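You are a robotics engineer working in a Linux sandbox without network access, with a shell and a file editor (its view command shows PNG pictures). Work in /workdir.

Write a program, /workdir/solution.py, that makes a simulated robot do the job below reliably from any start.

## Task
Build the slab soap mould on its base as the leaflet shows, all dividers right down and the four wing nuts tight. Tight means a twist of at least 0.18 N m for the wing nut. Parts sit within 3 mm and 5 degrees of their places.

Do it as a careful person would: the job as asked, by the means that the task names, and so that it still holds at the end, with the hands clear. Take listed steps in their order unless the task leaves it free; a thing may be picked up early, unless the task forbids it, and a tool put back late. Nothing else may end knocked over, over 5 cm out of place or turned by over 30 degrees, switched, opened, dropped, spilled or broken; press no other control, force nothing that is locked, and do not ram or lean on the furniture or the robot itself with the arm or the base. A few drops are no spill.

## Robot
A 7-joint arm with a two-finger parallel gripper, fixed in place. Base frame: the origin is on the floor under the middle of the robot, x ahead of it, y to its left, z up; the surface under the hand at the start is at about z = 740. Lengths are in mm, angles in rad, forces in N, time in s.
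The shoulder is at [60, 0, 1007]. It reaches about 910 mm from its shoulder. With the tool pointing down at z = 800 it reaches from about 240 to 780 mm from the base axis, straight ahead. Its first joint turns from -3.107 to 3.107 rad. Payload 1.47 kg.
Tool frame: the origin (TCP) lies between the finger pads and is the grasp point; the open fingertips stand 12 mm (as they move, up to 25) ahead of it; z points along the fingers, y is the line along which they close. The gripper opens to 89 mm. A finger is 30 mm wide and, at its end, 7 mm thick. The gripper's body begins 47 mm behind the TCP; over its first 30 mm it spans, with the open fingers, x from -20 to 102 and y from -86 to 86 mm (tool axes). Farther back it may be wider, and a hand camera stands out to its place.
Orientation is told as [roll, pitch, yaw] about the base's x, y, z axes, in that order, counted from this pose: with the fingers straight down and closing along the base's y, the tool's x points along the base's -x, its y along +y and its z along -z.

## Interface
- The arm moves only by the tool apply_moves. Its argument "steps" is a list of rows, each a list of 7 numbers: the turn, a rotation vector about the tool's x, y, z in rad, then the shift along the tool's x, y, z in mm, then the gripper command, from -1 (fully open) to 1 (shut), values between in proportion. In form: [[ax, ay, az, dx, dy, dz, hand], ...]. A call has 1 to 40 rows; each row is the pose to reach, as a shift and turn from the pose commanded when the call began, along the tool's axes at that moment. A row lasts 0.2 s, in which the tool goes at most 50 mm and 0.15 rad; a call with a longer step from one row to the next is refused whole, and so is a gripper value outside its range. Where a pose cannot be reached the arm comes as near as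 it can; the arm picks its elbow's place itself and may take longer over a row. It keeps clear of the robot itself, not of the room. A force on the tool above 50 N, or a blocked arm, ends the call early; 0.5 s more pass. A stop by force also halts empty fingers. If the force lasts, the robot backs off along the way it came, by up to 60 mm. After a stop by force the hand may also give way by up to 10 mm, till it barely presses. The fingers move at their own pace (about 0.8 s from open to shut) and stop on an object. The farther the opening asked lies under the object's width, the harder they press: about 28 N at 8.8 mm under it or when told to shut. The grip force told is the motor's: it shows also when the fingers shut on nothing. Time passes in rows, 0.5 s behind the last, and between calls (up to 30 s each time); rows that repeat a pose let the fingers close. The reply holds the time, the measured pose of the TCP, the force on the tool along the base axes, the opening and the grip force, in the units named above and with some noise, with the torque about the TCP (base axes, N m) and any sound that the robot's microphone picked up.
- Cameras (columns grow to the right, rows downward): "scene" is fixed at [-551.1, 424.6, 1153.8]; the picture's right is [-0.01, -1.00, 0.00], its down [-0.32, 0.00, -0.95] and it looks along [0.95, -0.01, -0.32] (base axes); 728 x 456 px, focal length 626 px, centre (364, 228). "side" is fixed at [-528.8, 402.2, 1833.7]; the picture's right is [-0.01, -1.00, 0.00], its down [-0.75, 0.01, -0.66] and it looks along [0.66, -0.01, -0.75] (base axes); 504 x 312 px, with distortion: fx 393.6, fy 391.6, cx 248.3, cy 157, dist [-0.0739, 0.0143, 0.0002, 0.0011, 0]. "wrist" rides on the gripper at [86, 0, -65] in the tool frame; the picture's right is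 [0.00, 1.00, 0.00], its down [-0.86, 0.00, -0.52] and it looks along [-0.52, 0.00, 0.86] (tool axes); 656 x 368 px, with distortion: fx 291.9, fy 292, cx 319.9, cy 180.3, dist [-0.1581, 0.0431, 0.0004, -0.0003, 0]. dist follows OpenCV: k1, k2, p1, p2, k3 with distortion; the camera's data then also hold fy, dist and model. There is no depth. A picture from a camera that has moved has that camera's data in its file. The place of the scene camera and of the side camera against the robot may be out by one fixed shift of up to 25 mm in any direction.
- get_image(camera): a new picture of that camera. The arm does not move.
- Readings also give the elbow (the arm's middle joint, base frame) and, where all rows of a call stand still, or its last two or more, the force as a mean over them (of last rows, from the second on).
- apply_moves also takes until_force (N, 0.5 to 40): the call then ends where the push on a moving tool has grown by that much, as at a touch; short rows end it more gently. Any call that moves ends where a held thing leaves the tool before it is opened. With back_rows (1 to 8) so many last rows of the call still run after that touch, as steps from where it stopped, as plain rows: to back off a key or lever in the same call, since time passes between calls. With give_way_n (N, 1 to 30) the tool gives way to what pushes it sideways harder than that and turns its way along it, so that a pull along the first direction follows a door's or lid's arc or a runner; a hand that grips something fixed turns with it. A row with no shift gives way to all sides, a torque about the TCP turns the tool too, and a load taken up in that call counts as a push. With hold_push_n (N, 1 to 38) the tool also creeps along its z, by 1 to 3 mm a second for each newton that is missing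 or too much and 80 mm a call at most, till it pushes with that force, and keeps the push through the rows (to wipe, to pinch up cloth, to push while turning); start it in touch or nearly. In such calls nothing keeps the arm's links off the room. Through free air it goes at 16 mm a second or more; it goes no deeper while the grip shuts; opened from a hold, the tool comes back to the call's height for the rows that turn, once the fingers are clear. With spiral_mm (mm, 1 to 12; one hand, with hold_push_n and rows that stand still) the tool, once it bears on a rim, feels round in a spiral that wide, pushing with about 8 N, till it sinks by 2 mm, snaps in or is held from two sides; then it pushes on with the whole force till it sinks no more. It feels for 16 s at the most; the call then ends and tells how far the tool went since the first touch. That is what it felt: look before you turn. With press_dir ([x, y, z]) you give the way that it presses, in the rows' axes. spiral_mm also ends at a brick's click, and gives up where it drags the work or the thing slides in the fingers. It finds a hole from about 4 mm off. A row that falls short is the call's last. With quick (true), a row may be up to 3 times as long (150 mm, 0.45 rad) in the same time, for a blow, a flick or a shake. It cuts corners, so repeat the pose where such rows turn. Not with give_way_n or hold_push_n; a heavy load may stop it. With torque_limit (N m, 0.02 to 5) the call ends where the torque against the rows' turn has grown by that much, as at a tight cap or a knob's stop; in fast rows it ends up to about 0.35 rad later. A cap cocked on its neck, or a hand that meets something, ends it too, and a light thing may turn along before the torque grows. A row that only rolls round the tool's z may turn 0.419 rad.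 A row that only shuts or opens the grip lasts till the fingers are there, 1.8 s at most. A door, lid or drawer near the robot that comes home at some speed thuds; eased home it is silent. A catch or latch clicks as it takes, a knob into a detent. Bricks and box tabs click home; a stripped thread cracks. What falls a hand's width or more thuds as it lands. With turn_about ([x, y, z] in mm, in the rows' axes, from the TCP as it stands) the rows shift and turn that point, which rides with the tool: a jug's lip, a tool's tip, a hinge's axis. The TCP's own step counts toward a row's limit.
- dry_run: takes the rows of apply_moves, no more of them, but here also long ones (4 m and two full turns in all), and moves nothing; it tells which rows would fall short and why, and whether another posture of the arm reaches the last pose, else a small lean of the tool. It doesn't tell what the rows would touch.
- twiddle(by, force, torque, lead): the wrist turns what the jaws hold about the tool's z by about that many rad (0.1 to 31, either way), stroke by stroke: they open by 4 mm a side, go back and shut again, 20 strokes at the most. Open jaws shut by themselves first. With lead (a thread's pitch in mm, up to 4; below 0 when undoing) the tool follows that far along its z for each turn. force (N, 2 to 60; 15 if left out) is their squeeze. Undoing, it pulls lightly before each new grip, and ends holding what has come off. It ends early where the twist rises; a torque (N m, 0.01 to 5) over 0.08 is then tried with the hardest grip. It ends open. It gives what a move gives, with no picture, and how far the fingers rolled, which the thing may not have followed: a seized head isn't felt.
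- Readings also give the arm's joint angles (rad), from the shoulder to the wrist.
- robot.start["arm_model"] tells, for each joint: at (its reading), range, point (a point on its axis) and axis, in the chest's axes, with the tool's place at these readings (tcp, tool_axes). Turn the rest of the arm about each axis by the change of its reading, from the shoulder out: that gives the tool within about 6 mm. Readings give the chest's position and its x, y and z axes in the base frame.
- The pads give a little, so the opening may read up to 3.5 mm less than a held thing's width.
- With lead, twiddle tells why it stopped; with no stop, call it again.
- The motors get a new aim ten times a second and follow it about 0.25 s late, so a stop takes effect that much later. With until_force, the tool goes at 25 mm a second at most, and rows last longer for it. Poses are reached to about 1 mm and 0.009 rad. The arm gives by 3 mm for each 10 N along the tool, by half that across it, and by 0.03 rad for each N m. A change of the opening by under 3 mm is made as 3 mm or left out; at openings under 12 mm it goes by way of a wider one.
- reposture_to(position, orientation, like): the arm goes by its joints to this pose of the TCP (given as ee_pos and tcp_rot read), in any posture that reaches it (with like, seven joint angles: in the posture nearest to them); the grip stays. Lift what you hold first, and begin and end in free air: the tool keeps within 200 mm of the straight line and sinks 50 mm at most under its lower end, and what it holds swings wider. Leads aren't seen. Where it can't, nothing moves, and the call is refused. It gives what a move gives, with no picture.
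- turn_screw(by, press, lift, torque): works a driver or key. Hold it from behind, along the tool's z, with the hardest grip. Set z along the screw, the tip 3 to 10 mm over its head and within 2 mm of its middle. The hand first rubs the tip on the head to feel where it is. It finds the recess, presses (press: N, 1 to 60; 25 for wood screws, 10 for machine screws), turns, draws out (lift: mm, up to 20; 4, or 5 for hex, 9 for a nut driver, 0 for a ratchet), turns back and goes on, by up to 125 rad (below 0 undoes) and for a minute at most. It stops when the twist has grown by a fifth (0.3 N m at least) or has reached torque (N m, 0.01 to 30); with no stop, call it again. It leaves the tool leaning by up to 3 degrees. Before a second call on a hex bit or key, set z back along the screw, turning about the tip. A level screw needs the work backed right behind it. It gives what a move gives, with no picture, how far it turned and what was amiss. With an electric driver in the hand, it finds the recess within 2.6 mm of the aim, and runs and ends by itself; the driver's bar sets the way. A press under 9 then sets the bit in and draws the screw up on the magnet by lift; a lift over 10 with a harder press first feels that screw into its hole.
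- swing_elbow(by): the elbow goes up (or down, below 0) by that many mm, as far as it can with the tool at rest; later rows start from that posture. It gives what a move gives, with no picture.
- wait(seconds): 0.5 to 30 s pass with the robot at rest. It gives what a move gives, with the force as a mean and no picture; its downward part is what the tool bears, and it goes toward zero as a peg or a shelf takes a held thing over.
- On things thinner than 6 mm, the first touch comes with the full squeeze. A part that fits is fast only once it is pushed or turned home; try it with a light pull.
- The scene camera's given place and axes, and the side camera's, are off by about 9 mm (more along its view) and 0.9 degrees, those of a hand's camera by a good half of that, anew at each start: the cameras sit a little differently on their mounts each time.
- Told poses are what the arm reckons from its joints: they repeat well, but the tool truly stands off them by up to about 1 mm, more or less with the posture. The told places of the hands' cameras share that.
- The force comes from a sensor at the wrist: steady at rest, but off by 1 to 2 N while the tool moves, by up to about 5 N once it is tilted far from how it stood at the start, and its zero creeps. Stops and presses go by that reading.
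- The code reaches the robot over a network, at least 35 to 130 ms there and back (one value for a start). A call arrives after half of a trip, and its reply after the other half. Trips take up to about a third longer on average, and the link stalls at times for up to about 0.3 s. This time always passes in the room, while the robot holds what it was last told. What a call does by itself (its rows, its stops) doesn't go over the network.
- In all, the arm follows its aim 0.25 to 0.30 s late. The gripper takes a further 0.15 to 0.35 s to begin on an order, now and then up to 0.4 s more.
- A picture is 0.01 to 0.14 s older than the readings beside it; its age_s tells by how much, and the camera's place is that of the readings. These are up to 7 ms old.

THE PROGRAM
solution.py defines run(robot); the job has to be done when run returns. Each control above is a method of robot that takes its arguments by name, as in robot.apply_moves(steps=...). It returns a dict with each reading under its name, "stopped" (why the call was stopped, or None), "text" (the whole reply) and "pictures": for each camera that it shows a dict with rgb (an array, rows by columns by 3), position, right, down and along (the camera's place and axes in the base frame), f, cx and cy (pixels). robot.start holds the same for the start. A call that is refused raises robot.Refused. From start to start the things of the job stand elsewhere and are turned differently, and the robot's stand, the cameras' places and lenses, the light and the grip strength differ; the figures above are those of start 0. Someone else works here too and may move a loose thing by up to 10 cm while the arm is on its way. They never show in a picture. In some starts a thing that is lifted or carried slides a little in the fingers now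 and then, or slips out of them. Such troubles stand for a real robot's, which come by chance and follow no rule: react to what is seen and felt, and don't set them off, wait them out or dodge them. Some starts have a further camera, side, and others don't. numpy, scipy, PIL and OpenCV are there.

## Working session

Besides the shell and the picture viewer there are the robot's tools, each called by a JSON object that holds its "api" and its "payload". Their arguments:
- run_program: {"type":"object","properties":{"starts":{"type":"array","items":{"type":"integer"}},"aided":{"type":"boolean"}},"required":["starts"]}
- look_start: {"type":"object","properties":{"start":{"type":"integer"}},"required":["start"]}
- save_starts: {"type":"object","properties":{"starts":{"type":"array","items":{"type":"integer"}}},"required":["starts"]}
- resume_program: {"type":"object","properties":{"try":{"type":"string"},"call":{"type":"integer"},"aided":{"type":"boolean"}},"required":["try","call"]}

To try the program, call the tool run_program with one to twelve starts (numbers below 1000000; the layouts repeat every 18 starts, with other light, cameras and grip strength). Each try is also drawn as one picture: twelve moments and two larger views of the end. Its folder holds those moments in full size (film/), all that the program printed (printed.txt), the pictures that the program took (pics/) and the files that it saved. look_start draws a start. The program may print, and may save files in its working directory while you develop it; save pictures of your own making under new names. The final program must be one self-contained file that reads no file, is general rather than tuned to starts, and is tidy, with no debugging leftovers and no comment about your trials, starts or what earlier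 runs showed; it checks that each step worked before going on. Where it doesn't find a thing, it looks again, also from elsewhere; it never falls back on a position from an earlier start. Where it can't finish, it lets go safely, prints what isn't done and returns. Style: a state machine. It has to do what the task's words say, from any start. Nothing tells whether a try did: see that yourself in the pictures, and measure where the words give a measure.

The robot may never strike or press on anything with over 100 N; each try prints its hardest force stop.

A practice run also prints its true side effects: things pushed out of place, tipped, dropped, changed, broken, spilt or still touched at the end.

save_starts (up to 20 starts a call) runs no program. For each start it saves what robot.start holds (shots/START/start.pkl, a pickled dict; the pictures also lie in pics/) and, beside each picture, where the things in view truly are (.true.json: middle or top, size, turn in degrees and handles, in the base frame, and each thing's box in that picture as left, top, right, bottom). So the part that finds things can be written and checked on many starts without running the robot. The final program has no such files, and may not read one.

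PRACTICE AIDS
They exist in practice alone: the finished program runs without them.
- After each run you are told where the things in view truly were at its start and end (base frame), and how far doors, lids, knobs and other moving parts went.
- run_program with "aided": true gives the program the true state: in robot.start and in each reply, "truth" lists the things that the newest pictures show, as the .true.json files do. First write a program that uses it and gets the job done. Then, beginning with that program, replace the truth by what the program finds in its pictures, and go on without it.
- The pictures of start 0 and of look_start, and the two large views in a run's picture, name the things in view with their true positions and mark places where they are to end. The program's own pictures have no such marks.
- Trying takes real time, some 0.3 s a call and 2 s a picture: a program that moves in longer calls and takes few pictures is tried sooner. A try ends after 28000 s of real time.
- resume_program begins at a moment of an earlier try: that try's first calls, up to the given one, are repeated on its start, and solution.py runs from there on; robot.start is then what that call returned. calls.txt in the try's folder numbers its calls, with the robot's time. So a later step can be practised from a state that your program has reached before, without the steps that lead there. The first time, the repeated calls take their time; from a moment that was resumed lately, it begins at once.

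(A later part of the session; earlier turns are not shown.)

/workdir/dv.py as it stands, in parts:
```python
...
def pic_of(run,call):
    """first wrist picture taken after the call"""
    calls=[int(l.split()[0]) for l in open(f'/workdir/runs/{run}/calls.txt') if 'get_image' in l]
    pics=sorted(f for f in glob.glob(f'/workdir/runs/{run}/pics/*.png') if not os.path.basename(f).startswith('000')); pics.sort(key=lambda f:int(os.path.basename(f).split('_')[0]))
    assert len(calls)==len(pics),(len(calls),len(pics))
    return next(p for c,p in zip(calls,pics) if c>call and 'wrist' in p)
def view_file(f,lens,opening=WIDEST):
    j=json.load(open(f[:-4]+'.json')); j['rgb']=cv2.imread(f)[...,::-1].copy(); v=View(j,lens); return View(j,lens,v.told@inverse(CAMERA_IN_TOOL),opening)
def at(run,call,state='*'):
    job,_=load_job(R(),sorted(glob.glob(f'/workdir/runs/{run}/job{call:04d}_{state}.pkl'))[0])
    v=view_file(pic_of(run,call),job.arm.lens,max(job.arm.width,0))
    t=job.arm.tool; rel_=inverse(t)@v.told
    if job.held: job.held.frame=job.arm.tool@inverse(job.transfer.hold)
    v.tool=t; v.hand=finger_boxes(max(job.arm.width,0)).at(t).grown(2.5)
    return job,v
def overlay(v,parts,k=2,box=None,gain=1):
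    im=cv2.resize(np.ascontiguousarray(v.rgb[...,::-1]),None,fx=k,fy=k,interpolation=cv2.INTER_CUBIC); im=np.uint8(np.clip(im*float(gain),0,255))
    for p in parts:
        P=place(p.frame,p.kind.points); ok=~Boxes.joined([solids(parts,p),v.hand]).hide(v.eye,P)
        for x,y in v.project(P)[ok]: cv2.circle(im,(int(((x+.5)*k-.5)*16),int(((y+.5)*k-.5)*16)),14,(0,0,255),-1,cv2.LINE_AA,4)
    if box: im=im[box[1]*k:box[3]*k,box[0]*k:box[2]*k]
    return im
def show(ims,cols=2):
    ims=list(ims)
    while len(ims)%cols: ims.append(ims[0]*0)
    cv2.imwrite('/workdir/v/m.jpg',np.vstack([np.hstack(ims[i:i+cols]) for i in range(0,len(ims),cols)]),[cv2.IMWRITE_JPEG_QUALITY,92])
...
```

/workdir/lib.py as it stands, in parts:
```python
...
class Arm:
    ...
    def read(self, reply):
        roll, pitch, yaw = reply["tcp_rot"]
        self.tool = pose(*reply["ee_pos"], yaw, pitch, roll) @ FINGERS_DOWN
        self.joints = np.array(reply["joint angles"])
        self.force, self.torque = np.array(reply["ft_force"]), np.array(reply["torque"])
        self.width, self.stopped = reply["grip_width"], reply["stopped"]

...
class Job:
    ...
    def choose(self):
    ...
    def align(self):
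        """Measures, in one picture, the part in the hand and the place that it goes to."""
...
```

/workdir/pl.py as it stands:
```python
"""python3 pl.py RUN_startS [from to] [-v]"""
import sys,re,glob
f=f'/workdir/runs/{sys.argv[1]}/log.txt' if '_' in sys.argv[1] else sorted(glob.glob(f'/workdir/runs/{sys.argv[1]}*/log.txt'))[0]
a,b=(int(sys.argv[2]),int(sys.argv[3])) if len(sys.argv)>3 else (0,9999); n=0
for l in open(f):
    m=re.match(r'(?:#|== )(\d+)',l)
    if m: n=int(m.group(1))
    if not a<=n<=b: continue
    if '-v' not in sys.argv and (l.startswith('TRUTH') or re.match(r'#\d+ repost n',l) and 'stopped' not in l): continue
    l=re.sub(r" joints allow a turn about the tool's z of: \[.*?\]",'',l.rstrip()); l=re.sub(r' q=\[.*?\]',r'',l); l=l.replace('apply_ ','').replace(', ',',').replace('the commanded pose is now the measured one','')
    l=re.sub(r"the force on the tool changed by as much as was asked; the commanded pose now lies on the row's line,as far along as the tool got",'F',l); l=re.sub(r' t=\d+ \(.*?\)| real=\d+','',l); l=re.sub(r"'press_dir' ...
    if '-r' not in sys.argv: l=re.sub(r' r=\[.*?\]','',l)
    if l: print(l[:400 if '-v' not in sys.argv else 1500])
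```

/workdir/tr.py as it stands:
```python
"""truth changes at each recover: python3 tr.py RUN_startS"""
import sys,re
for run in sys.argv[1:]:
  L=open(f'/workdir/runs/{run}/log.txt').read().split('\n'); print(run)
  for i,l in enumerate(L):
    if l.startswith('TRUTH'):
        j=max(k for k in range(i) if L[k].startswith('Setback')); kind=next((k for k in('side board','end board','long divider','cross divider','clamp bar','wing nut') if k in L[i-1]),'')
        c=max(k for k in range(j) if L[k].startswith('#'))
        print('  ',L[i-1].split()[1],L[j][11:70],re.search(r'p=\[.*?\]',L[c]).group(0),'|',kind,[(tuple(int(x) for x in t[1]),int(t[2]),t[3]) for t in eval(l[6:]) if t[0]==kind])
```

{"api": "run_program", "payload": {"starts": [11,12,13,14,15,16,17,19,18,20,22,23], "aided": true}}

```text
start 11: the program ran to its end; ended at 2027 s after 1348 calls; force stops 0; side effects: slab long is still touched; picture: runs/035_start11/film.png
truly, at the start (base frame, mm): mould base middle [390.0, 487.0, 791.0], turned -43.0 degrees; side board middle [229.0, 623.0, 765.0], turned -137.0 degrees; end board middle [174.0, 715.0, 765.0], turned -128.0 degrees; clamp bar middle [247.0, 406.0, 747.0], turned 44.0 degrees; side board middle [129.0, 599.0, 765.0], turned -134.0 degrees; end board middle [123.0, 756.0, 765.0], turned -133.0 degrees; clamp bar middle [379.0, 191.0, 747.0], turned 51.0 degrees; long divider middle [645.0, 249.0, 779.0], turned 45.0 degrees; long divider middle [668.0, 226.0, 779.0], turned 45.0 degrees; cross divider middle [555.0, 339.0, 779.0], turned 45.0 degrees; cross divider middle [577.0, 317.0, 779.0], turned 45.0 degrees; cross divider middle [600.0, 294.0, 779.0], turned 45.0 degrees; cross divider middle [623.0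, 271.0, 779.0], turned 45.0 degrees; wing nut middle [489.0, 200.0, 750.0], turned 43.0 degrees; wing nut middle [531.0, 73.0, 748.0], turned 19.0 degrees; wing nut middle [469.0, 257.0, 750.0], turned 31.0 degrees
truly, at the end (base frame, mm): mould base middle [390.0, 487.0, 791.0], turned -43.0 degrees; side board middle [329.0, 421.0, 787.0], turned -43.0 degrees; end board middle [474.0, 408.0, 787.0], turned 47.0 degrees; clamp bar middle [247.0, 406.0, 747.0], turned 44.0 degrees; side board middle [451.0, 552.0, 787.0], turned 137.0 degrees; end board middle [306.0, 565.0, 787.0], turned 47.0 degrees; clamp bar middle [379.0, 191.0, 747.0], turned 51.0 degrees; long divider middle [372.0, 465.0, 868.0], turned 137.0 degrees; long divider middle [670.0, 225.0, 779.0], turned 45.0 degrees; cross divider middle [558.0, 336.0, 779.0], turned 45.0 degrees; cross divider middle [581.0, 313.0, 779.0], turned 45.0 degrees; cross divider middle [603.0, 291.0, 779.0], turned 45.0 degrees; cross divider middle [626.0, 268.0, 779.0], turned 45.0 degrees; wing nut middle [489.0, 200.0, 750.0], turned 43.0 degrees; wing nut middle [531.0, 73.0, 748.0], turned 19.0 degrees; wing nut middle [469.0, 257.0, 750.0], turned 31.0 degrees

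start 12: the program ran to its end; ended at 1421 s after 788 calls; force stops 0; side effects: none; picture: runs/035_start12/film.png
truly, at the start (base frame, mm): mould base middle [453.0, 471.0, 791.0], turned -41.0 degrees; side board middle [259.0, 584.0, 765.0], turned -138.0 degrees; end board middle [250.0, 717.0, 765.0], turned -130.0 degrees; clamp bar middle [291.0, 385.0, 747.0], turned 54.0 degrees; side board middle [225.0, 617.0, 765.0], turned -135.0 degrees; end board middle [81.0, 645.0, 765.0], turned -140.0 degrees; clamp bar middle [447.0, 205.0, 747.0], turned 57.0 degrees; long divider middle [692.0, 232.0, 779.0], turned 32.0 degrees; long divider middle [709.0, 205.0, 779.0], turned 32.0 degrees; cross divider middle [625.0, 341.0, 779.0], turned 32.0 degrees; cross divider middle [641.0, 314.0, 779.0], turned 32.0 degrees; cross divider middle [658.0, 287.0, 779.0], turned 32.0 degrees; cross divider middle [675.0, 259.0, 779.0], turned 32.0 degrees; wing nut middle [555.0, 67.0, 750.0], turned 27.0 degrees; wing nut middle [586.0, 23.0, 748.0], turned -82.0 degrees; wing nut middle [552.0, 119.0, 750.0], turned 47.0 degrees
truly, at the end (base frame, mm): mould base middle [424.0, 437.0, 791.0], turned -41.0 degrees; side board middle [364.0, 369.0, 787.0], turned -41.0 degrees; end board middle [511.0, 362.0, 787.0], turned 49.0 degrees; clamp bar middle [324.0, 526.0, 819.0], turned 139.0 degrees; side board middle [484.0, 505.0, 787.0], turned 139.0 degrees; end board middle [338.0, 513.0, 787.0], turned -131.0 degrees; clamp bar middle [525.0, 349.0, 819.0], turned 139.0 degrees; long divider middle [407.0, 418.0, 795.0], turned -41.0 degrees; long divider middle [443.0, 458.0, 795.0], turned -41.0 degrees; cross divider middle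 [376.0, 482.0, 795.0], turned 48.0 degrees; cross divider middle [408.0, 453.0, 795.0], turned 48.0 degrees; cross divider middle [441.0, 424.0, 795.0], turned 48.0 degrees; cross divider middle [474.0, 395.0, 795.0], turned 49.0 degrees; wing nut middle [465.0, 281.0, 837.0], turned -84.0 degrees; wing nut middle [584.0, 416.0, 837.0], turned -83.0 degrees; wing nut middle [264.0, 459.0, 837.0], turned -55.0 degrees

start 13: the program ran to its end; ended at 1591 s after 854 calls; force stops 0; side effects: none; picture: runs/035_start13/film.png
truly, at the start (base frame, mm): mould base middle [396.0, 560.0, 791.0], turned -48.0 degrees; side board middle [195.0, 642.0, 765.0], turned -134.0 degrees; end board middle [89.0, 705.0, 765.0], turned -136.0 degrees; clamp bar middle [213.0, 466.0, 747.0], turned 47.0 degrees; side board middle [180.0, 733.0, 765.0], turned -134.0 degrees; end board middle [104.0, 818.0, 765.0], turned -131.0 degrees; clamp bar middle [379.0, 267.0, 747.0], turned 49.0 degrees; long divider middle [692.0, 326.0, 779.0], turned 36.0 degrees; long divider middle [711.0, 300.0, 779.0], turned 36.0 degrees; cross divider middle [617.0, 430.0, 779.0], turned 36.0 degrees; cross divider middle [636.0, 404.0, 779.0], turned 36.0 degrees; cross divider middle [655.0, 378.0, 779.0], turned 36.0 degrees; cross divider middle [673.0, 352.0, 779.0], turned 36.0 degrees; wing nut middle [483.0, 290.0, 750.0], turned 6.0 degrees; wing nut middle [580.0, 178.0, 748.0], turned 178.0 degrees; wing nut middle [512.0, 187.0, 750.0], turned 38.0 degrees
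truly, at the end (base frame, mm): mould base middle [302.0, 477.0, 791.0], turned -49.0 degrees; side board middle [370.0, 536.0, 787.0], turned 131.0 degrees; end board middle [377.0, 390.0, 787.0], turned 41.0 degrees; clamp bar middle [214.0, 579.0, 819.0], turned 131.0 degrees; side board middle [233.0, 418.0, 787.0], turned -49.0 degrees; end board middle [228.0, 564.0, 787.0], turned -139.0 degrees; clamp bar middle [389.0, 376.0, 819.0], turned 131.0 degrees; long divider middle [323.0, 495.0, 795.0], turned -49.0 degrees; long divider middle [282.0, 460.0, 795.0], turned -49.0 degrees; cross divider middle [260.0, 528.0, 795.0], turned 41.0 degrees; cross divider middle [288.0, 495.0, 795.0], turned 41.0 degrees; cross divider middle [317.0, 462.0, 795.0], turned 41.0 degrees; cross divider middle [346.0, 428.0, 795.0], turned 41.0 degrees; wing nut middle [322.0, 317.0, 837.0], turned -72.0 degrees; wing nut middle [282.0, 637.0, 837.0], turned -52.0 degrees; wing nut middle [146.0, 519.0, 837.0], turned -48.0 degrees

start 14: the program ran to its end; ended at 1623 s after 866 calls; force stops 0; side effects: none; picture: runs/035_start14/film.png
truly, at the start (base frame, mm): mould base middle [390.0, 493.0, 791.0], turned -40.0 degrees; side board middle [194.0, 576.0, 765.0], turned -135.0 degrees; end board middle [119.0, 662.0, 765.0], turned -135.0 degrees; clamp bar middle [219.0, 387.0, 747.0], turned 58.0 degrees; side board middle [240.0, 723.0, 765.0], turned 44.0 degrees; end board middle [169.0, 766.0, 765.0], turned -138.0 degrees; clamp bar middle [382.0, 226.0, 747.0], turned 49.0 degrees; long divider middle [629.0, 231.0, 779.0], turned 46.0 degrees; long divider middle [652.0, 209.0, 779.0], turned 46.0 degrees; cross divider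 middle [536.0, 320.0, 779.0], turned 46.0 degrees; cross divider middle [559.0, 298.0, 779.0], turned 46.0 degrees; cross divider middle [582.0, 275.0, 779.0], turned 46.0 degrees; cross divider middle [606.0, 253.0, 779.0], turned 46.0 degrees; wing nut middle [459.0, 94.0, 748.0], turned 89.0 degrees; wing nut middle [488.0, 26.0, 748.0], turned 72.0 degrees; wing nut middle [532.0, 72.0, 748.0], turned -10.0 degrees
truly, at the end (base frame, mm): mould base middle [367.0, 465.0, 791.0], turned -40.0 degrees; side board middle [425.0, 534.0, 787.0], turned 140.0 degrees; end board middle [454.0, 392.0, 787.0], turned 50.0 degrees; clamp bar middle [469.0, 379.0, 819.0], turned 140.0 degrees; side board middle [308.0, 396.0, 787.0], turned -40.0 degrees; end board middle [280.0, 539.0, 787.0], turned -130.0 degrees; clamp bar middle [265.0, 552.0, 819.0], turned 139.0 degrees; long divider middle [385.0, 486.0, 795.0], turned 140.0 degrees; long divider middle [350.0, 445.0, 795.0], turned 140.0 degrees; cross divider middle [317.0, 508.0, 795.0], turned -131.0 degrees; cross divider middle [384.0, 452.0, 795.0], turned -130.0 degrees; cross divider middle [351.0, 480.0, 795.0], turned -130.0 degrees; cross divider middle [418.0, 424.0, 795.0], turned -130.0 degrees; wing nut middle [206.0, 482.0, 837.0], turned -48.0 degrees; wing nut middle [411.0, 309.0, 837.0], turned 102.0 degrees; wing nut middle [527.0, 447.0, 837.0], turned -78.0 degrees

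start 15: the program ran to its end; ended at 1351 s after 742 calls; force stops 0; side effects: none; picture: runs/035_start15/film.png
truly, at the start (base frame, mm): mould base middle [405.0, 418.0, 791.0], turned -45.0 degrees; side board middle [215.0, 586.0, 765.0], turned -138.0 degrees; end board middle [98.0, 562.0, 765.0], turned -133.0 degrees; clamp bar middle [232.0, 351.0, 747.0], turned 34.0 degrees; side board middle [105.0, 330.0, 765.0], turned -48.0 degrees; end board middle [54.0, 615.0, 765.0], turned -140.0 degrees; clamp bar middle [384.0, 175.0, 747.0], turned 65.0 degrees; long divider middle [656.0, 188.0, 779.0], turned 59.0 degrees; long divider middle [684.0, 172.0, 779.0], turned 59.0 degrees; cross divider middle [546.0, 254.0, 779.0], turned 59.0 degrees; cross divider middle [574.0, 237.0, 779.0], turned 59.0 degrees; cross divider middle [601.0, 221.0, 779.0], turned 59.0 degrees; cross divider middle [629.0, 205.0, 779.0], turned 59.0 degrees; wing nut middle [451.0, 17.0, 750.0], turned 25.0 degrees; wing nut middle [506.0, -34.0, 750.0], turned 31.0 degrees; wing nut middle [509.0, 48.0, 750.0], turned 63.0 degrees
truly, at the end (base frame, mm): mould base middle [404.0, 418.0, 791.0], turned -45.0 degrees; side board middle [469.0, 482.0, 787.0], turned 135.0 degrees; end board middle [324.0, 500.0, 787.0], turned -135.0 degrees; clamp bar middle [311.0, 514.0, 819.0], turned 135.0 degrees; side board middle [340.0, 355.0, 787.0], turned -45.0 degrees; end board middle [485.0, 338.0, 787.0], turned 45.0 degrees; clamp bar middle [499.0, 323.0, 819.0], turned 134.0 degrees; long divider middle [425.0, 438.0, 795.0], turned 135.0 degrees; long divider middle [386.0, 400.0, 795.0], turned 135.0 degrees; cross divider middle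 [359.0, 466.0, 795.0], turned -136.0 degrees; cross divider middle [451.0, 373.0, 795.0], turned -136.0 degrees; cross divider middle [389.0, 434.0, 795.0], turned -135.0 degrees; cross divider middle [420.0, 404.0, 795.0], turned -136.0 degrees; wing nut middle [563.0, 386.0, 837.0], turned -83.0 degrees; wing nut middle [246.0, 450.0, 837.0], turned -52.0 degrees; wing nut middle [435.0, 260.0, 837.0], turned -84.0 degrees

start 16: the program ran to its end; ended at 1746 s after 996 calls; force stops 0; side effects: none; picture: runs/035_start16/film.png
truly, at the start (base frame, mm): mould base middle [391.0, 547.0, 791.0], turned -42.0 degrees; side board middle [175.0, 617.0, 765.0], turned -131.0 degrees; end board middle [70.0, 687.0, 765.0], turned -133.0 degrees; clamp bar middle [224.0, 447.0, 747.0], turned 52.0 degrees; side board middle [167.0, 691.0, 765.0], turned -133.0 degrees; end board middle [62.0, 768.0, 765.0], turned -134.0 degrees; clamp bar middle [363.0, 245.0, 747.0], turned 45.0 degrees; long divider middle [651.0, 320.0, 779.0], turned 49.0 degrees; long divider middle [675.0, 299.0, 779.0], turned 49.0 degrees; cross divider middle [554.0, 403.0, 779.0], turned 49.0 degrees; cross divider middle [578.0, 382.0, 779.0], turned 49.0 degrees; cross divider middle [603.0, 362.0, 779.0], turned 49.0 degrees; cross divider middle [627.0, 341.0, 779.0], turned 49.0 degrees; wing nut middle [458.0, 241.0, 748.0], turned -156.0 degrees; wing nut middle [529.0, 133.0, 750.0], turned 41.0 degrees; wing nut middle [412.0, 294.0, 750.0], turned 87.0 degrees
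truly, at the end (base frame, mm): mould base middle [333.0, 480.0, 791.0], turned -42.0 degrees; side board middle [393.0, 548.0, 787.0], turned 138.0 degrees; end board middle [417.0, 405.0, 787.0], turned 49.0 degrees; clamp bar middle [232.0, 570.0, 819.0], turned 139.0 degrees; side board middle [273.0, 414.0, 787.0], turned -42.0 degrees; end board middle [247.0, 556.0, 787.0], turned -132.0 degrees; clamp bar middle [432.0, 392.0, 819.0], turned 138.0 degrees; long divider middle [350.0, 501.0, 795.0], turned 138.0 degrees; long divider middle [315.0, 461.0, 795.0], turned 138.0 degrees; cross divider middle [284.0, 525.0, 795.0], turned -132.0 degrees; cross divider middle [349.0, 467.0, 795.0], turned -132.0 degrees; cross divider middle [382.0, 438.0, 795.0], turned -132.0 degrees; cross divider middle [316.0, 496.0, 795.0], turned -132.0 degrees; wing nut middle [493.0, 459.0, 837.0], turned -75.0 degrees; wing nut middle [173.0, 502.0, 837.0], turned -48.0 degrees; wing nut middle [373.0, 324.0, 837.0], turned -75.0 degrees

start 17: the program ran to its end; ended at 1521 s after 824 calls; force stops 0; side effects: none; picture: runs/035_start17/film.png
truly, at the start (base frame, mm): mould base middle [373.0, 476.0, 791.0], turned 132.0 degrees; side board middle [207.0, 590.0, 765.0], turned -138.0 degrees; end board middle [119.0, 662.0, 765.0], turned -131.0 degrees; clamp bar middle [204.0, 379.0, 747.0], turned 58.0 degrees; side board middle [211.0, 686.0, 765.0], turned -132.0 degrees; end board middle [76.0, 691.0, 765.0], turned -131.0 degrees; clamp bar middle [370.0, 183.0, 747.0], turned 54.0 degrees; long divider middle [655.0, 263.0, 779.0], turned 36.0 degrees; long divider middle [674.0, 238.0, 779.0], turned 36.0 degrees; cross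 divider middle [579.0, 366.0, 779.0], turned 36.0 degrees; cross divider middle [598.0, 341.0, 779.0], turned 36.0 degrees; cross divider middle [617.0, 315.0, 779.0], turned 36.0 degrees; cross divider middle [636.0, 289.0, 779.0], turned 36.0 degrees; wing nut middle [564.0, 124.0, 750.0], turned 25.0 degrees; wing nut middle [507.0, 77.0, 750.0], turned 44.0 degrees; wing nut middle [480.0, 188.0, 750.0], turned 20.0 degrees
truly, at the end (base frame, mm): mould base middle [355.0, 458.0, 791.0], turned 132.0 degrees; side board middle [288.0, 398.0, 787.0], turned -48.0 degrees; end board middle [278.0, 543.0, 787.0], turned -138.0 degrees; clamp bar middle [445.0, 359.0, 819.0], turned 132.0 degrees; side board middle [422.0, 519.0, 787.0], turned 132.0 degrees; end board middle [432.0, 374.0, 787.0], turned 42.0 degrees; clamp bar middle [265.0, 557.0, 819.0], turned 132.0 degrees; long divider middle [336.0, 441.0, 795.0], turned -48.0 degrees; long divider middle [376.0, 477.0, 795.0], turned -48.0 degrees; cross divider middle [311.0, 508.0, 795.0], turned 42.0 degrees; cross divider middle [341.0, 475.0, 795.0], turned 42.0 degrees; cross divider middle [400.0, 410.0, 795.0], turned 42.0 degrees; cross divider middle [370.0, 442.0, 795.0], turned 42.0 degrees; wing nut middle [378.0, 298.0, 837.0], turned -78.0 degrees; wing nut middle [198.0, 497.0, 837.0], turned -49.0 degrees; wing nut middle [511.0, 419.0, 837.0], turned -77.0 degrees

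start 19: the program ran to its end; ended at 1379 s after 744 calls; force stops 0; side effects: none; picture: runs/035_start19/film.png
truly, at the start (base frame, mm): mould base middle [383.0, 386.0, 791.0], turned -45.0 degrees; side board middle [220.0, 528.0, 765.0], turned -137.0 degrees; end board middle [107.0, 577.0, 765.0], turned -130.0 degrees; clamp bar middle [222.0, 239.0, 747.0], turned 45.0 degrees; side board middle [139.0, 543.0, 765.0], turned -136.0 degrees; end board middle [92.0, 666.0, 765.0], turned -135.0 degrees; clamp bar middle [413.0, 150.0, 747.0], turned 44.0 degrees; long divider middle [614.0, 157.0, 779.0], turned 45.0 degrees; long divider middle [636.0, 134.0, 779.0], turned 45.0 degrees; cross divider middle [523.0, 247.0, 779.0], turned 45.0 degrees; cross divider middle [546.0, 225.0, 779.0], turned 45.0 degrees; cross divider middle [569.0, 202.0, 779.0], turned 45.0 degrees; cross divider middle [591.0, 180.0, 779.0], turned 45.0 degrees; wing nut middle [445.0, 30.0, 748.0], turned -23.0 degrees; wing nut middle [473.0, -14.0, 750.0], turned 30.0 degrees; wing nut middle [532.0, 18.0, 750.0], turned 37.0 degrees
truly, at the end (base frame, mm): mould base middle [382.0, 386.0, 791.0], turned -45.0 degrees; side board middle [319.0, 322.0, 787.0], turned -45.0 degrees; end board middle [302.0, 467.0, 787.0], turned -135.0 degrees; clamp bar middle [478.0, 292.0, 819.0], turned 135.0 degrees; side board middle [446.0, 450.0, 787.0], turned 135.0 degrees; end board middle [464.0, 305.0, 787.0], turned 45.0 degrees; clamp bar middle [288.0, 481.0, 819.0], turned 135.0 degrees; long divider middle [402.0, 405.0, 795.0], turned 135.0 degrees; long divider middle [364.0, 367.0, 795.0], turned 135.0 degrees; cross divider middle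 [337.0, 433.0, 795.0], turned -135.0 degrees; cross divider middle [430.0, 339.0, 795.0], turned -135.0 degrees; cross divider middle [367.0, 401.0, 795.0], turned -135.0 degrees; cross divider middle [399.0, 370.0, 795.0], turned 45.0 degrees; wing nut middle [541.0, 356.0, 837.0], turned -84.0 degrees; wing nut middle [224.0, 417.0, 837.0], turned -52.0 degrees; wing nut middle [414.0, 228.0, 837.0], turned -88.0 degrees

start 18: the program ran to its end; ended at 1685 s after 932 calls; force stops 0; side effects: none; picture: runs/035_start18/film.png
truly, at the start (base frame, mm): mould base middle [361.0, 449.0, 791.0], turned -33.0 degrees; side board middle [170.0, 551.0, 765.0], turned -136.0 degrees; end board middle [138.0, 655.0, 765.0], turned -137.0 degrees; clamp bar middle [183.0, 356.0, 747.0], turned -139.0 degrees; side board middle [129.0, 591.0, 765.0], turned -137.0 degrees; end board middle [110.0, 711.0, 765.0], turned -123.0 degrees; clamp bar middle [366.0, 175.0, 747.0], turned 46.0 degrees; long divider middle [609.0, 194.0, 779.0], turned 42.0 degrees; long divider middle [631.0, 170.0, 779.0], turned 42.0 degrees; cross divider middle [523.0, 289.0, 779.0], turned 42.0 degrees; cross divider middle [545.0, 265.0, 779.0], turned 42.0 degrees; cross divider middle [566.0, 241.0, 779.0], turned 42.0 degrees; cross divider middle [588.0, 217.0, 779.0], turned 42.0 degrees; wing nut middle [378.0, 73.0, 748.0], turned 5.0 degrees; wing nut middle [472.0, 20.0, 748.0], turned -73.0 degrees; wing nut middle [500.0, 82.0, 750.0], turned 37.0 degrees
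truly, at the end (base frame, mm): mould base middle [360.0, 448.0, 791.0], turned -33.0 degrees; side board middle [311.0, 374.0, 787.0], turned -33.0 degrees; end board middle [265.0, 512.0, 787.0], turned -123.0 degrees; clamp bar middle [472.0, 375.0, 819.0], turned -33.0 degrees; side board middle [410.0, 524.0, 787.0], turned 147.0 degrees; end board middle [456.0, 386.0, 787.0], turned 57.0 degrees; clamp bar middle [249.0, 523.0, 819.0], turned 147.0 degrees; long divider middle [375.0, 472.0, 795.0], turned -33.0 degrees; long divider middle [346.0, 427.0, 795.0], turned -33.0 degrees; cross divider middle [415.0, 413.0, 795.0], turned 56.0 degrees; cross divider middle [379.0, 437.0, 795.0], turned 57.0 degrees; cross divider middle [306.0, 486.0, 795.0], turned 57.0 degrees; cross divider middle [343.0, 462.0, 795.0], turned 57.0 degrees; wing nut middle [298.0, 597.0, 837.0], turned -52.0 degrees; wing nut middle [423.0, 299.0, 837.0], turned -84.0 degrees; wing nut middle [199.0, 447.0, 837.0], turned -49.0 degrees

start 20: the program ran to its end; ended at 1536 s after 839 calls; force stops 0; side effects: none; picture: runs/035_start20/film.png
truly, at the start (base frame, mm): mould base middle [389.0, 355.0, 791.0], turned -44.0 degrees; side board middle [324.0, 566.0, 765.0], turned -137.0 degrees; end board middle [161.0, 576.0, 765.0], turned -137.0 degrees; clamp bar middle [193.0, 303.0, 747.0], turned 55.0 degrees; side board middle [222.0, 541.0, 765.0], turned -133.0 degrees; end board middle [103.0, 594.0, 765.0], turned -135.0 degrees; clamp bar middle [385.0, 134.0, 747.0], turned 41.0 degrees; long divider middle [650.0, 129.0, 779.0], turned 38.0 degrees; long divider middle [669.0, 104.0, 779.0], turned 38.0 degrees; cross divider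 middle [571.0, 230.0, 779.0], turned 38.0 degrees; cross divider middle [590.0, 205.0, 779.0], turned 38.0 degrees; cross divider middle [610.0, 180.0, 779.0], turned 38.0 degrees; cross divider middle [630.0, 155.0, 779.0], turned 38.0 degrees; wing nut middle [462.0, 7.0, 750.0], turned 41.0 degrees; wing nut middle [511.0, -39.0, 748.0], turned -129.0 degrees; wing nut middle [515.0, 68.0, 750.0], turned 40.0 degrees
truly, at the end (base frame, mm): mould base middle [388.0, 354.0, 791.0], turned -44.0 degrees; side board middle [326.0, 289.0, 787.0], turned -44.0 degrees; end board middle [306.0, 433.0, 787.0], turned -134.0 degrees; clamp bar middle [485.0, 261.0, 819.0], turned 136.0 degrees; side board middle [450.0, 419.0, 787.0], turned 136.0 degrees; end board middle [471.0, 276.0, 787.0], turned 46.0 degrees; clamp bar middle [291.0, 446.0, 819.0], turned 136.0 degrees; long divider middle [370.0, 335.0, 795.0], turned -44.0 degrees; long divider middle [407.0, 374.0, 795.0], turned -44.0 degrees; cross divider middle [341.0, 400.0, 795.0], turned 46.0 degrees; cross divider middle [436.0, 309.0, 795.0], turned 46.0 degrees; cross divider middle [404.0, 339.0, 795.0], turned -133.0 degrees; cross divider middle [373.0, 370.0, 795.0], turned -134.0 degrees; wing nut middle [229.0, 381.0, 837.0], turned -53.0 degrees; wing nut middle [353.0, 512.0, 837.0], turned -59.0 degrees; wing nut middle [423.0, 196.0, 837.0], turned -93.0 degrees

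start 22: the program ran to its end; ended at 1654 s after 904 calls; force stops 0; side effects: none; picture: runs/035_start22/film.png
truly, at the start (base frame, mm): mould base middle [413.0, 459.0, 791.0], turned -45.0 degrees; side board middle [281.0, 594.0, 765.0], turned -135.0 degrees; end board middle [142.0, 628.0, 765.0], turned -136.0 degrees; clamp bar middle [284.0, 366.0, 747.0], turned 42.0 degrees; side board middle [231.0, 629.0, 765.0], turned -131.0 degrees; end board middle [175.0, 731.0, 765.0], turned -127.0 degrees; clamp bar middle [449.0, 202.0, 747.0], turned 45.0 degrees; long divider middle [723.0, 296.0, 779.0], turned 53.0 degrees; long divider middle [749.0, 276.0, 779.0], turned 53.0 degrees; cross divider middle [621.0, 373.0, 779.0], turned 53.0 degrees; cross divider middle [647.0, 354.0, 779.0], turned 53.0 degrees; cross divider middle [672.0, 334.0, 779.0], turned 53.0 degrees; cross divider middle [698.0, 315.0, 779.0], turned 53.0 degrees; wing nut middle [603.0, 171.0, 750.0], turned 60.0 degrees; wing nut middle [598.0, 38.0, 750.0], turned 48.0 degrees; wing nut middle [613.0, 100.0, 750.0], turned 47.0 degrees
truly, at the end (base frame, mm): mould base middle [399.0, 443.0, 791.0], turned -46.0 degrees; side board middle [334.0, 380.0, 787.0], turned -46.0 degrees; end board middle [479.0, 361.0, 787.0], turned 44.0 degrees; clamp bar middle [305.0, 539.0, 819.0], turned 134.0 degrees; side board middle [463.0, 506.0, 787.0], turned 134.0 degrees; end board middle [319.0, 525.0, 787.0], turned -136.0 degrees; clamp bar middle [492.0, 348.0, 819.0], turned 134.0 degrees; long divider middle [419.0, 462.0, 795.0], turned 134.0 degrees; long divider middle [380.0, 425.0, 795.0], turned 134.0 degrees; cross divider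 middle [354.0, 491.0, 795.0], turned -136.0 degrees; cross divider middle [384.0, 459.0, 795.0], turned -136.0 degrees; cross divider middle [415.0, 428.0, 795.0], turned -136.0 degrees; cross divider middle [446.0, 396.0, 795.0], turned -135.0 degrees; wing nut middle [240.0, 476.0, 837.0], turned -53.0 degrees; wing nut middle [369.0, 602.0, 837.0], turned -59.0 degrees; wing nut middle [428.0, 285.0, 837.0], turned -82.0 degrees

start 23: the program ran to its end; ended at 1602 s after 895 calls; force stops 0; side effects: none; picture: runs/035_start23/film.png
truly, at the start (base frame, mm): mould base middle [483.0, 57.0, 791.0], turned -83.0 degrees; side board middle [498.0, 278.0, 765.0], turned -179.0 degrees; end board middle [410.0, 388.0, 765.0], turned -179.0 degrees; clamp bar middle [290.0, 137.0, 747.0], turned -2.0 degrees; side board middle [440.0, 327.0, 765.0], turned -177.0 degrees; end board middle [385.0, 446.0, 765.0], turned 171.0 degrees; clamp bar middle [306.0, -113.0, 747.0], turned 172.0 degrees; long divider middle [536.0, -288.0, 779.0], turned 4.0 degrees; long divider middle [538.0, -320.0, 779.0], turned 4.0 degrees; cross divider middle [528.0, -161.0, 779.0], turned 4.0 degrees; cross divider middle [530.0, -192.0, 779.0], turned 4.0 degrees; cross divider middle [532.0, -224.0, 779.0], turned 4.0 degrees; cross divider middle [534.0, -256.0, 779.0], turned 4.0 degrees; wing nut middle [403.0, -218.0, 750.0], turned 2.0 degrees; wing nut middle [324.0, -370.0, 748.0], turned 9.0 degrees; wing nut middle [360.0, -273.0, 750.0], turned 22.0 degrees
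truly, at the end (base frame, mm): mould base middle [483.0, 57.0, 791.0], turned -83.0 degrees; side board middle [573.0, 68.0, 787.0], turned 97.0 degrees; end board middle [471.0, 171.0, 787.0], turned -173.0 degrees; clamp bar middle [500.0, -75.0, 819.0], turned 97.0 degrees; side board middle [394.0, 46.0, 787.0], turned -83.0 degrees; end board middle [498.0, -56.0, 787.0], turned 7.0 degrees; clamp bar middle [468.0, 190.0, 819.0], turned -83.0 degrees; long divider middle [511.0, 60.0, 795.0], turned 97.0 degrees; long divider middle [457.0, 54.0, 795.0], turned 97.0 degrees; cross divider middle [493.0, -8.0, 795.0], turned 7.0 degrees; cross divider middle [487.0, 35.0, 795.0], turned 7.0 degrees; cross divider middle [481.0, 78.0, 795.0], turned 7.0 degrees; cross divider middle [477.0, 122.0, 795.0], turned 7.0 degrees; wing nut middle [410.0, -87.0, 837.0], turned -135.0 degrees; wing nut middle [557.0, 201.0, 837.0], turned 81.0 degrees; wing nut middle [589.0, -65.0, 837.0], turned -127.0 degrees
```

```bash
cd /workdir; python3 sm.py 035 | cut -c1-190
```

```text
035_start11 1347 recover long divider t=2027 real=1514 {'survey': 3, 'slide': 0, 'set_down': 3, 'align': 16, 'tighten': 0} trials [0, 0, 0, 0, 13, 13, 13, 13, 13, 13, 13, 13, 13, 13, 13, 13]
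     [327 enter long divider] Setback in enter: the long divider does not enter its seat
     [642 enter long divider] Setback in enter: the long divider does not enter its seat
     [968 enter long divider] Setback in enter: the long divider does not enter its seat
     [1259 enter long divider] Setback in enter: the long divider does not enter its seat
035_start12 786 finish wing nut t=1419 real=1268 {'survey': 0, 'slide': 1, 'set_down': 2, 'align': 16, 'tighten': 4} trials [4, 0, 0, 1, 0, 0, 0, 0, 0, 0, 0, 1]
     [786 finish wing nut] The mould is built.
035_start13 852 finish wing nut t=1588 real=1405 {'survey': 1, 'slide': 3, 'set_down': 2, 'align': 16, 'tighten': 4} trials [0, 4, 0, 0, 0, 0, 0, 0, 0, 0, 0, 0]
     [358 grasp clamp bar] Setback in grasp: the fingers met something by the clamp bar
     [852 finish wing nut] The mould is built.
035_start14 864 finish wing nut t=1620 real=1338 {'survey': 0, 'slide': 1, 'set_down': 6, 'align': 16, 'tighten': 4} trials [2, 0, 0, 0, 0, 0, 0, 0, 0, 0, 0, 0]
     [864 finish wing nut] The mould is built.
035_start15 740 finish wing nut t=1348 real=1243 {'survey': 0, 'slide': 0, 'set_down': 2, 'align': 16, 'tighten': 4} trials [0, 2, 0, 0, 0, 0, 0, 0, 0, 0, 0, 0]
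     [740 finish wing nut] The mould is built.
035_start16 994 finish wing nut t=1743 real=1498 {'survey': 1, 'slide': 3, 'set_down': 5, 'align': 19, 'tighten': 4} trials [2, 1, 14, 14, 13, 0, 0, 0, 4, 0, 0, 0, 1, 0, 0]
     [63 align side board]  [ 0.  -0.3 -6.5] tilt 0 0.5 SLID
     [139 align end board]  [  1.2  -0.5 -25.5] tilt 5 0.5 SLID
     [168 align end board]  [10.1 -1.  -8. ] tilt 14 4.3 SLID
     [197 align end board]  [17.9 -0.5  1.9] tilt 17 17.4 SLID
     [199 enter end board] Setback in enter: the end board does not enter its seat
     [357 align long divider]  [ 1.1 -0.4 -3.8] tilt 0 0.3 SLID
     [431 align cross divider]  [-1.9  0.4 -4.7] tilt 0 0.0 SLID
     [994 finish wing nut] The mould is built.
035_start17 822 finish wing nut t=1518 real=1359 {'survey': 1, 'slide': 1, 'set_down': 1, 'align': 16, 'tighten': 4} trials [0, 0, 0, 0, 2, 0, 0, 0, 0, 0, 0, 4]
     [676 grasp wing nut] Setback in grasp: the wing nut has left the fingers
     [822 finish wing nut] The mould is built.
035_start18 930 finish wing nut t=1682 real=1422 {'survey': 2, 'slide': 0, 'set_down': 4, 'align': 16, 'tighten': 4} trials [1, 0, 2, 3, 0, 0, 0, 0, 0, 0, 0, 0]
     [61 align side board]  [  0.1   0.1 -25. ] tilt 0 0.1 SLID
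     [135 align end board]  [ 0.5 -0.6 -1.7] tilt 2 0.3 SLID
     [208 align long divider]  [ 0.5 -0.2 -3.2] tilt 0 0.1 SLID
     [239 align cross divider]  [-0.5 -1.1 -2.3] tilt 0 0.0 SLID
     [731 carry wing nut] Setback in carry: the arm was stopped on its way (the held thing left the tool; the commanded pose is now the 
     [785 carry wing nut] Setback in carry: the arm was stopped on its way (the held thing left the tool; the commanded pose is now the 
     [930 finish wing nut] The mould is built.
035_start19 742 finish wing nut t=1377 real=1271 {'survey': 0, 'slide': 0, 'set_down': 2, 'align': 16, 'tighten': 4} trials [0, 1, 0, 0, 0, 0, 0, 0, 0, 0, 0, 1]
     [742 finish wing nut] The mould is built.
035_start20 837 finish wing nut t=1533 real=1348 {'survey': 0, 'slide': 0, 'set_down': 3, 'align': 16, 'tighten': 4} trials [6, 0, 2, 0, 0, 0, 0, 0, 0, 0, 6, 0]
     [837 finish wing nut] The mould is built.
035_start22 903 recover  t=1634 real=1446 {'survey': 3, 'slide': 2, 'set_down': 2, 'align': 16, 'tighten': 4} trials [0, 0, 0, 3, 3, 0, 0, 0, 0, 0, 0, 0]
     [784 tighten wing nut] Setback in tighten: the wing nut jams before it is down
     [826 choose wing nut] Setback in choose: no wing nut is to be seen
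     [863 grasp wing nut] Setback in grasp: the fingers met something by the wing nut
     [903 choose wing nut] Setback in choose: there is no way to bring a wing nut to its place
035_start23 893 finish wing nut t=1599 real=1369 {'survey': 1, 'slide': 0, 'set_down': 4, 'align': 17, 'tighten': 4} trials [0, 0, 0, 0, 0, 0, 0, 0, 0, 0, 4, 5, 4]
     [187 align long divider]  [ -0.4   0.2 -24.6] tilt 0 0.1 SLID
     [193 insert long divider] Setback in insert: the long divider does not go down
     [352 align cross divider]  [-2.7 -0.4 -0. ] tilt 0 0.3 SLID
     [893 finish wing nut] The mould is built.
```

```bash
cd /workdir
python3 pl.py 035_start11 40 125 | grep -v "^#" | grep -E "== .*(approach|align) |fit (end|side)" | cut -c1-100 | head -30; cat > q24.py <<'E'
exec(open('dv.py').read())
run='035_start11'
ims=[]
cs=[int(os.path.basename(f)[3:7]) for f in sorted(glob.glob(f'runs/{run}/job*choose.pkl'))]
for c in cs[2:4]:
    job,v=at(run,c,'choose'); v=view_file(pic_of(run,c),job.arm.lens,23)
    ims.append(overlay(v,[p for p in job.scene.loose],gain=1.3))
cs=[int(os.path.basename(f)[3:7]) for f in sorted(glob.glob(f'runs/{run}/job*align.pkl'))]
for c in cs[2:4]:
    job,v=at(run,c,'align'); ims.append(overlay(v,[job.held],gain=1.3))
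show([cv2.resize(i,None,fx=.65,fy=.65,interpolation=cv2.INTER_AREA) for i in ims],2)
E
python3 q24.py
```

```text
== 52 approach side board t=96
   fit side boardx1 1.00 [0.31 0.16 -0.00 | 0 0 0]
== 62 align side board t=120
   fit side boardx1 1.00 [-0.12 -0.05 -0.47 | 1 -2 -4]
   fit side boardx1 1.00 [0.02 -0.06 -0.43 | 1 -4 -4]
   fit side boardx1 1.00 [-0.01 -0.01 -0.01 | 0 0 -0]
== 73 approach side board t=138
   fit side boardx1 1.00 [0.49 0.30 0.00 | -0 -0 -1]
== 84 align side board t=156
   fit side boardx1 1.00 [-0.14 0.19 0.37 | -1 1 1]
   fit side boardx1 1.00 [-0.18 0.19 0.40 | -1 1 1]
   fit side boardx1 1.00 [0.00 0.01 -0.00 | 0 0 0]
== 97 approach end board t=176
   fit end boardx1 0.92 [0.09 0.53 -0.00 | 0 -0 1]
== 108 align end board t=198
   fit end boardx1 0.86 [-0.18 -0.00 -0.01 | -0 0 -0]
   fit end boardx1 0.85 [-0.76 0.03 -0.60 | -0 14 1]
   fit end boardx1 0.88 [-0.08 0.01 -0.10 | -0 2 0]
== 123 approach end board t=219
```

View /workdir/v/m.jpg

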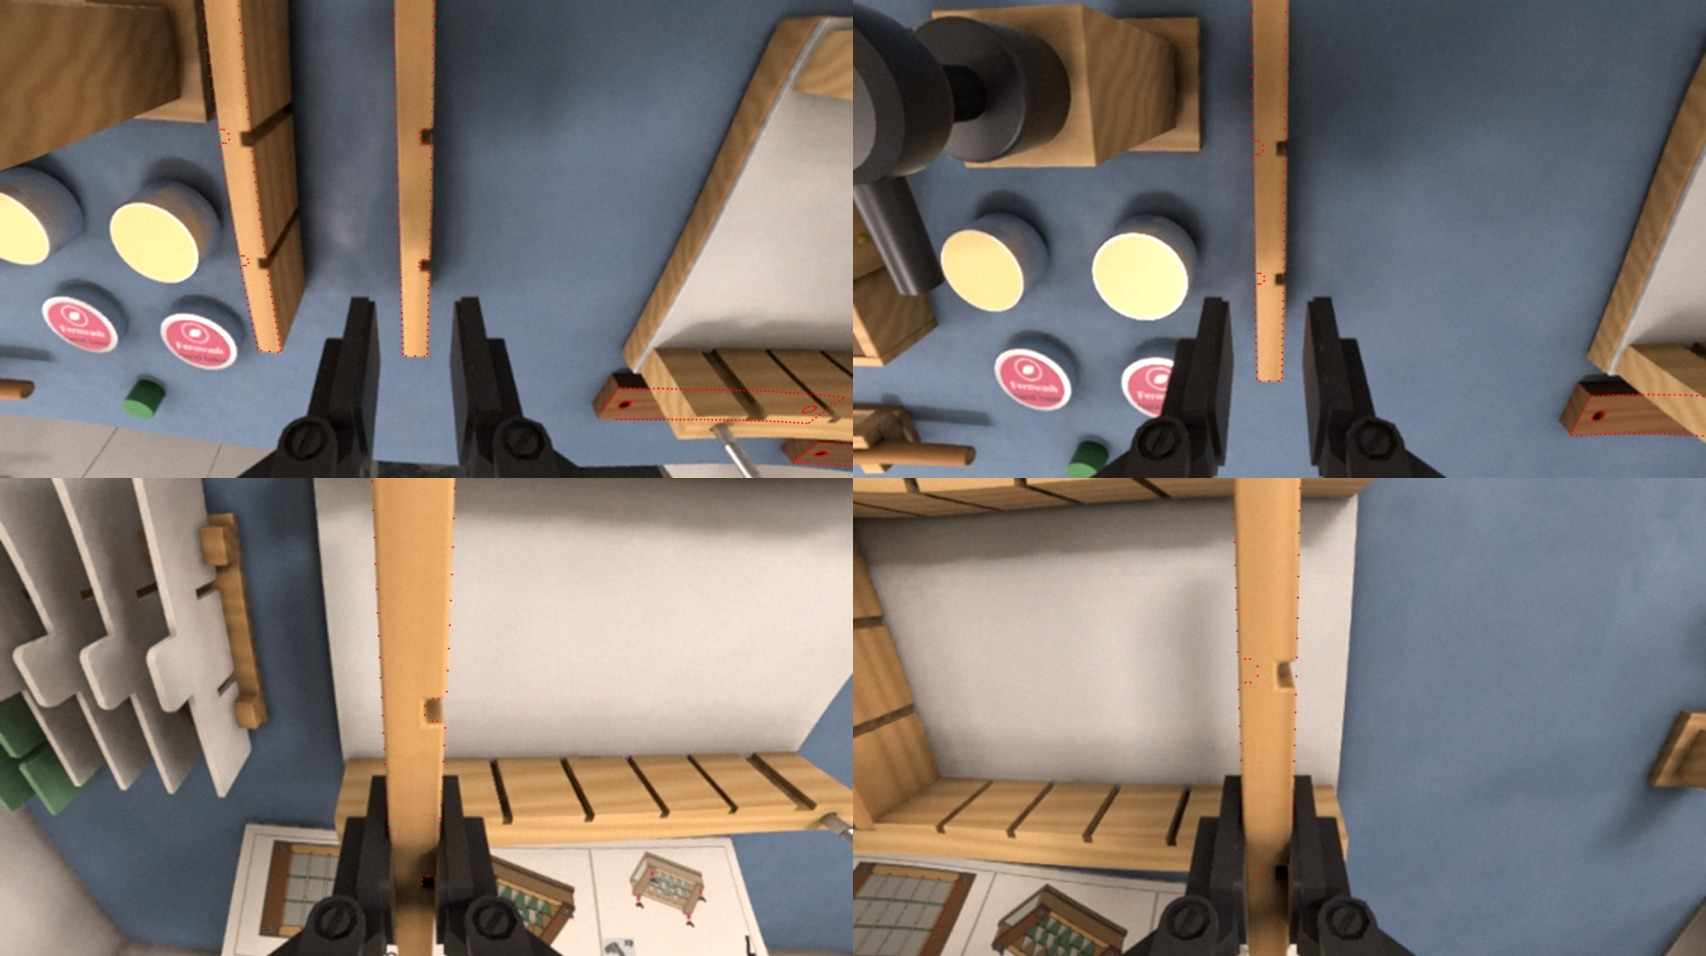

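```bash
cd /workdir; python3 pl.py 035_start22 700 790 | grep -E "spiral|hold_push|until_force|0\.52|Setback|== .*(align|start|tight)|0.12\}" | sed -E "s/ w=([0-9.]+) .*stopped.*/ \1 STOP/" | cut -c1-150; python3 tr.py 035_start22 | cut -c1-250;  python3 pl.py 035_start13 352 359 -r | cut -c1-170
```

```text
#701 n=8 {'until_force': 5} p=[591.8,43.0,769.1] F=[-0.8,0.6,0.2] M=[-0.1,-0.1,0.0] w=49.6 0.1
#705 n=7 {'until_force': 4} p=[468.0,173.9,777.3] F=[-0.8,0.6,-0.1] M=[-0.09,-0.11,0.01] w=38.8 27.9
#706 n=11 {'until_force': 3} p=[468.6,174.0,769.1] F=[-0.9,0.7,0.4] M=[-0.12,-0.1,0.01] 38.8 STOP
#722 n=8 {'until_force': 5} p=[462.6,168.8,775.7] F=[-0.8,0.5,0.0] M=[-0.07,-0.11,0.01] w=14.8 0.0
== 727 align wing nut t=1322
== 729 start_thread wing nut t=1323
#730 n=4 {'until_force': 4} p=[367.6,602.6,883.2] F=[-0.8,-0.1,0.0] M=[0.01,-0.11,0.0] w=3.6 26.1
#731 n=12 {'until_force': 3} p=[367.9,603.1,878.8] F=[-0.9,0.1,0.3] M=[-0.07,-0.1,0.01] 3.6 STOP
#732 n=2 {'hold_push_n': 5,'spiral_mm': 4,} p=[368.7,601.7,869.8] F=[-0.6,1.3,0.8] M=[-0.06,-0.07,0.01] 3.6 STOP
#733 n=16 {'hold_push_n': 4} p=[369.0,601.7,868.9] F=[-1.8,0.2,3.0] M=[-0.21,-0.32,0.03] w=3.6 25.8
#734 n=8 {'until_force': 4} p=[369.0,601.7,868.9] F=[-1.2,0.3,-1.2] M=[-0.1,-0.1,-0.01] 3.6 STOP
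#740 n=11 {'torque_limit': 0.12} p=[369.0,601.6,870.8] F=[-1.0,0.6,-0.4] M=[-0.07,-0.11,0.03] w=12.8 1.3
#744 n=11 {'torque_limit': 0.12} p=[369.0,601.7,870.4] F=[-0.9,0.0,-0.2] M=[-0.05,-0.1,0.02] w=13.2 0.2
#748 n=11 {'torque_limit': 0.12} p=[368.6,601.7,870.0] F=[-0.6,0.7,-0.3] M=[-0.07,-0.06,0.03] w=13.6 1.1
#752 n=11 {'torque_limit': 0.12} p=[368.9,601.7,869.1] F=[-0.7,-0.2,0.2] M=[-0.1,-0.09,0.02] w=13.6 0.6
#756 n=11 {'torque_limit': 0.12} p=[369.1,601.6,868.3] F=[-0.6,0.0,-0.4] M=[-0.06,-0.09,0.03] w=12.8 0.6
#760 n=11 {'torque_limit': 0.12} p=[368.9,601.5,868.0] F=[-0.8,0.1,0.0] M=[-0.04,-0.1,0.02] w=13.2 0.8
#764 n=11 {'torque_limit': 0.12} p=[369.0,601.8,867.5] F=[-0.6,0.6,-0.1] M=[-0.04,-0.09,0.03] w=13.2 0.4
#768 n=11 {'torque_limit': 0.12} p=[368.6,601.7,866.8] F=[-1.1,0.6,-0.3] M=[-0.03,-0.11,0.03] w=13.6 0.6
#772 n=11 {'torque_limit': 0.12} p=[368.9,601.6,865.9] F=[-0.7,0.9,-0.3] M=[-0.07,-0.09,0.03] w=12.8 0.3
#776 n=11 {'torque_limit': 0.12} p=[369.0,601.6,865.7] F=[-0.7,0.4,-0.2] M=[-0.06,-0.11,0.03] w=13.2 1.2
#780 n=11 {'torque_limit': 0.12} p=[369.0,601.6,865.3] F=[-0.5,0.3,0.1] M=[-0.08,-0.1,0.03] w=13.6 0.9
#784 n=11 {'torque_limit': 0.12} p=[368.5,602.6,865.3] F=[-1.6,1.1,0.4] M=[-0.15,-0.18,0.02] 8.4 STOP
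== 784 tighten wing nut t=1443
#788 n=23 {'torque_limit': 0.52} p=[368.9,601.3,867.7] F=[-0.4,1.2,-0.7] M=[0.1,0.01,0.0] 3.6 STOP
Setback in tighten: the wing nut jams before it is down
035_start22
   788 tighten: the wing nut jams before it is down p=[368.9, 601.3, 867.7] | wing nut [((240, 476, 837), -53, 0), ((369, 602, 837), -59, 0), ((428, 285, 837), -82, 0)]
   826 choose: no wing nut is to be seen p=[136.4, 622.0, 1069.7] | wing nut [((240, 476, 837), -53, 0), ((369, 602, 837), -59, 0), ((428, 285, 837), -82, 0)]
   865 grasp: the fingers met something by the wing nut p=[68.6, 709.8, 778.0] | wing nut [((240, 476, 837), -53, 0), ((369, 602, 837), -59, 0), ((428, 285, 837), -82, 0)]
   903 choose: there is no way to bring a wing nut to its place p=[92.9, 707.8, 1069.4] |  []
#352 n=5  p=[327.8,588.0,914.2] r=[-0.002,-0.004,2.288] F=[0.1,1.3,-0.5] M=[-0.2,0.02,0.01] w=0.0 19.4
== 352 choose cross divider t=645
== 352 approach clamp bar t=645
#353 n=2  p=[327.7,587.7,914.2] r=[-0.002,-0.002,2.288] F=[-0.2,1.0,-0.4] M=[-0.16,-0.02,0.01] w=50.8 0.1
   fit clamp barx1 0.89 [0.22 -0.26 -0.00 | -0 0 0]
== 358 grasp clamp bar t=655
#359 n=2  p=[379.3,266.8,804.5] r=[0.002,0.0,-0.723] F=[0.5,0.2,-0.1] M=[-0.05,0.06,-0.01] w=50.8 0.1
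```

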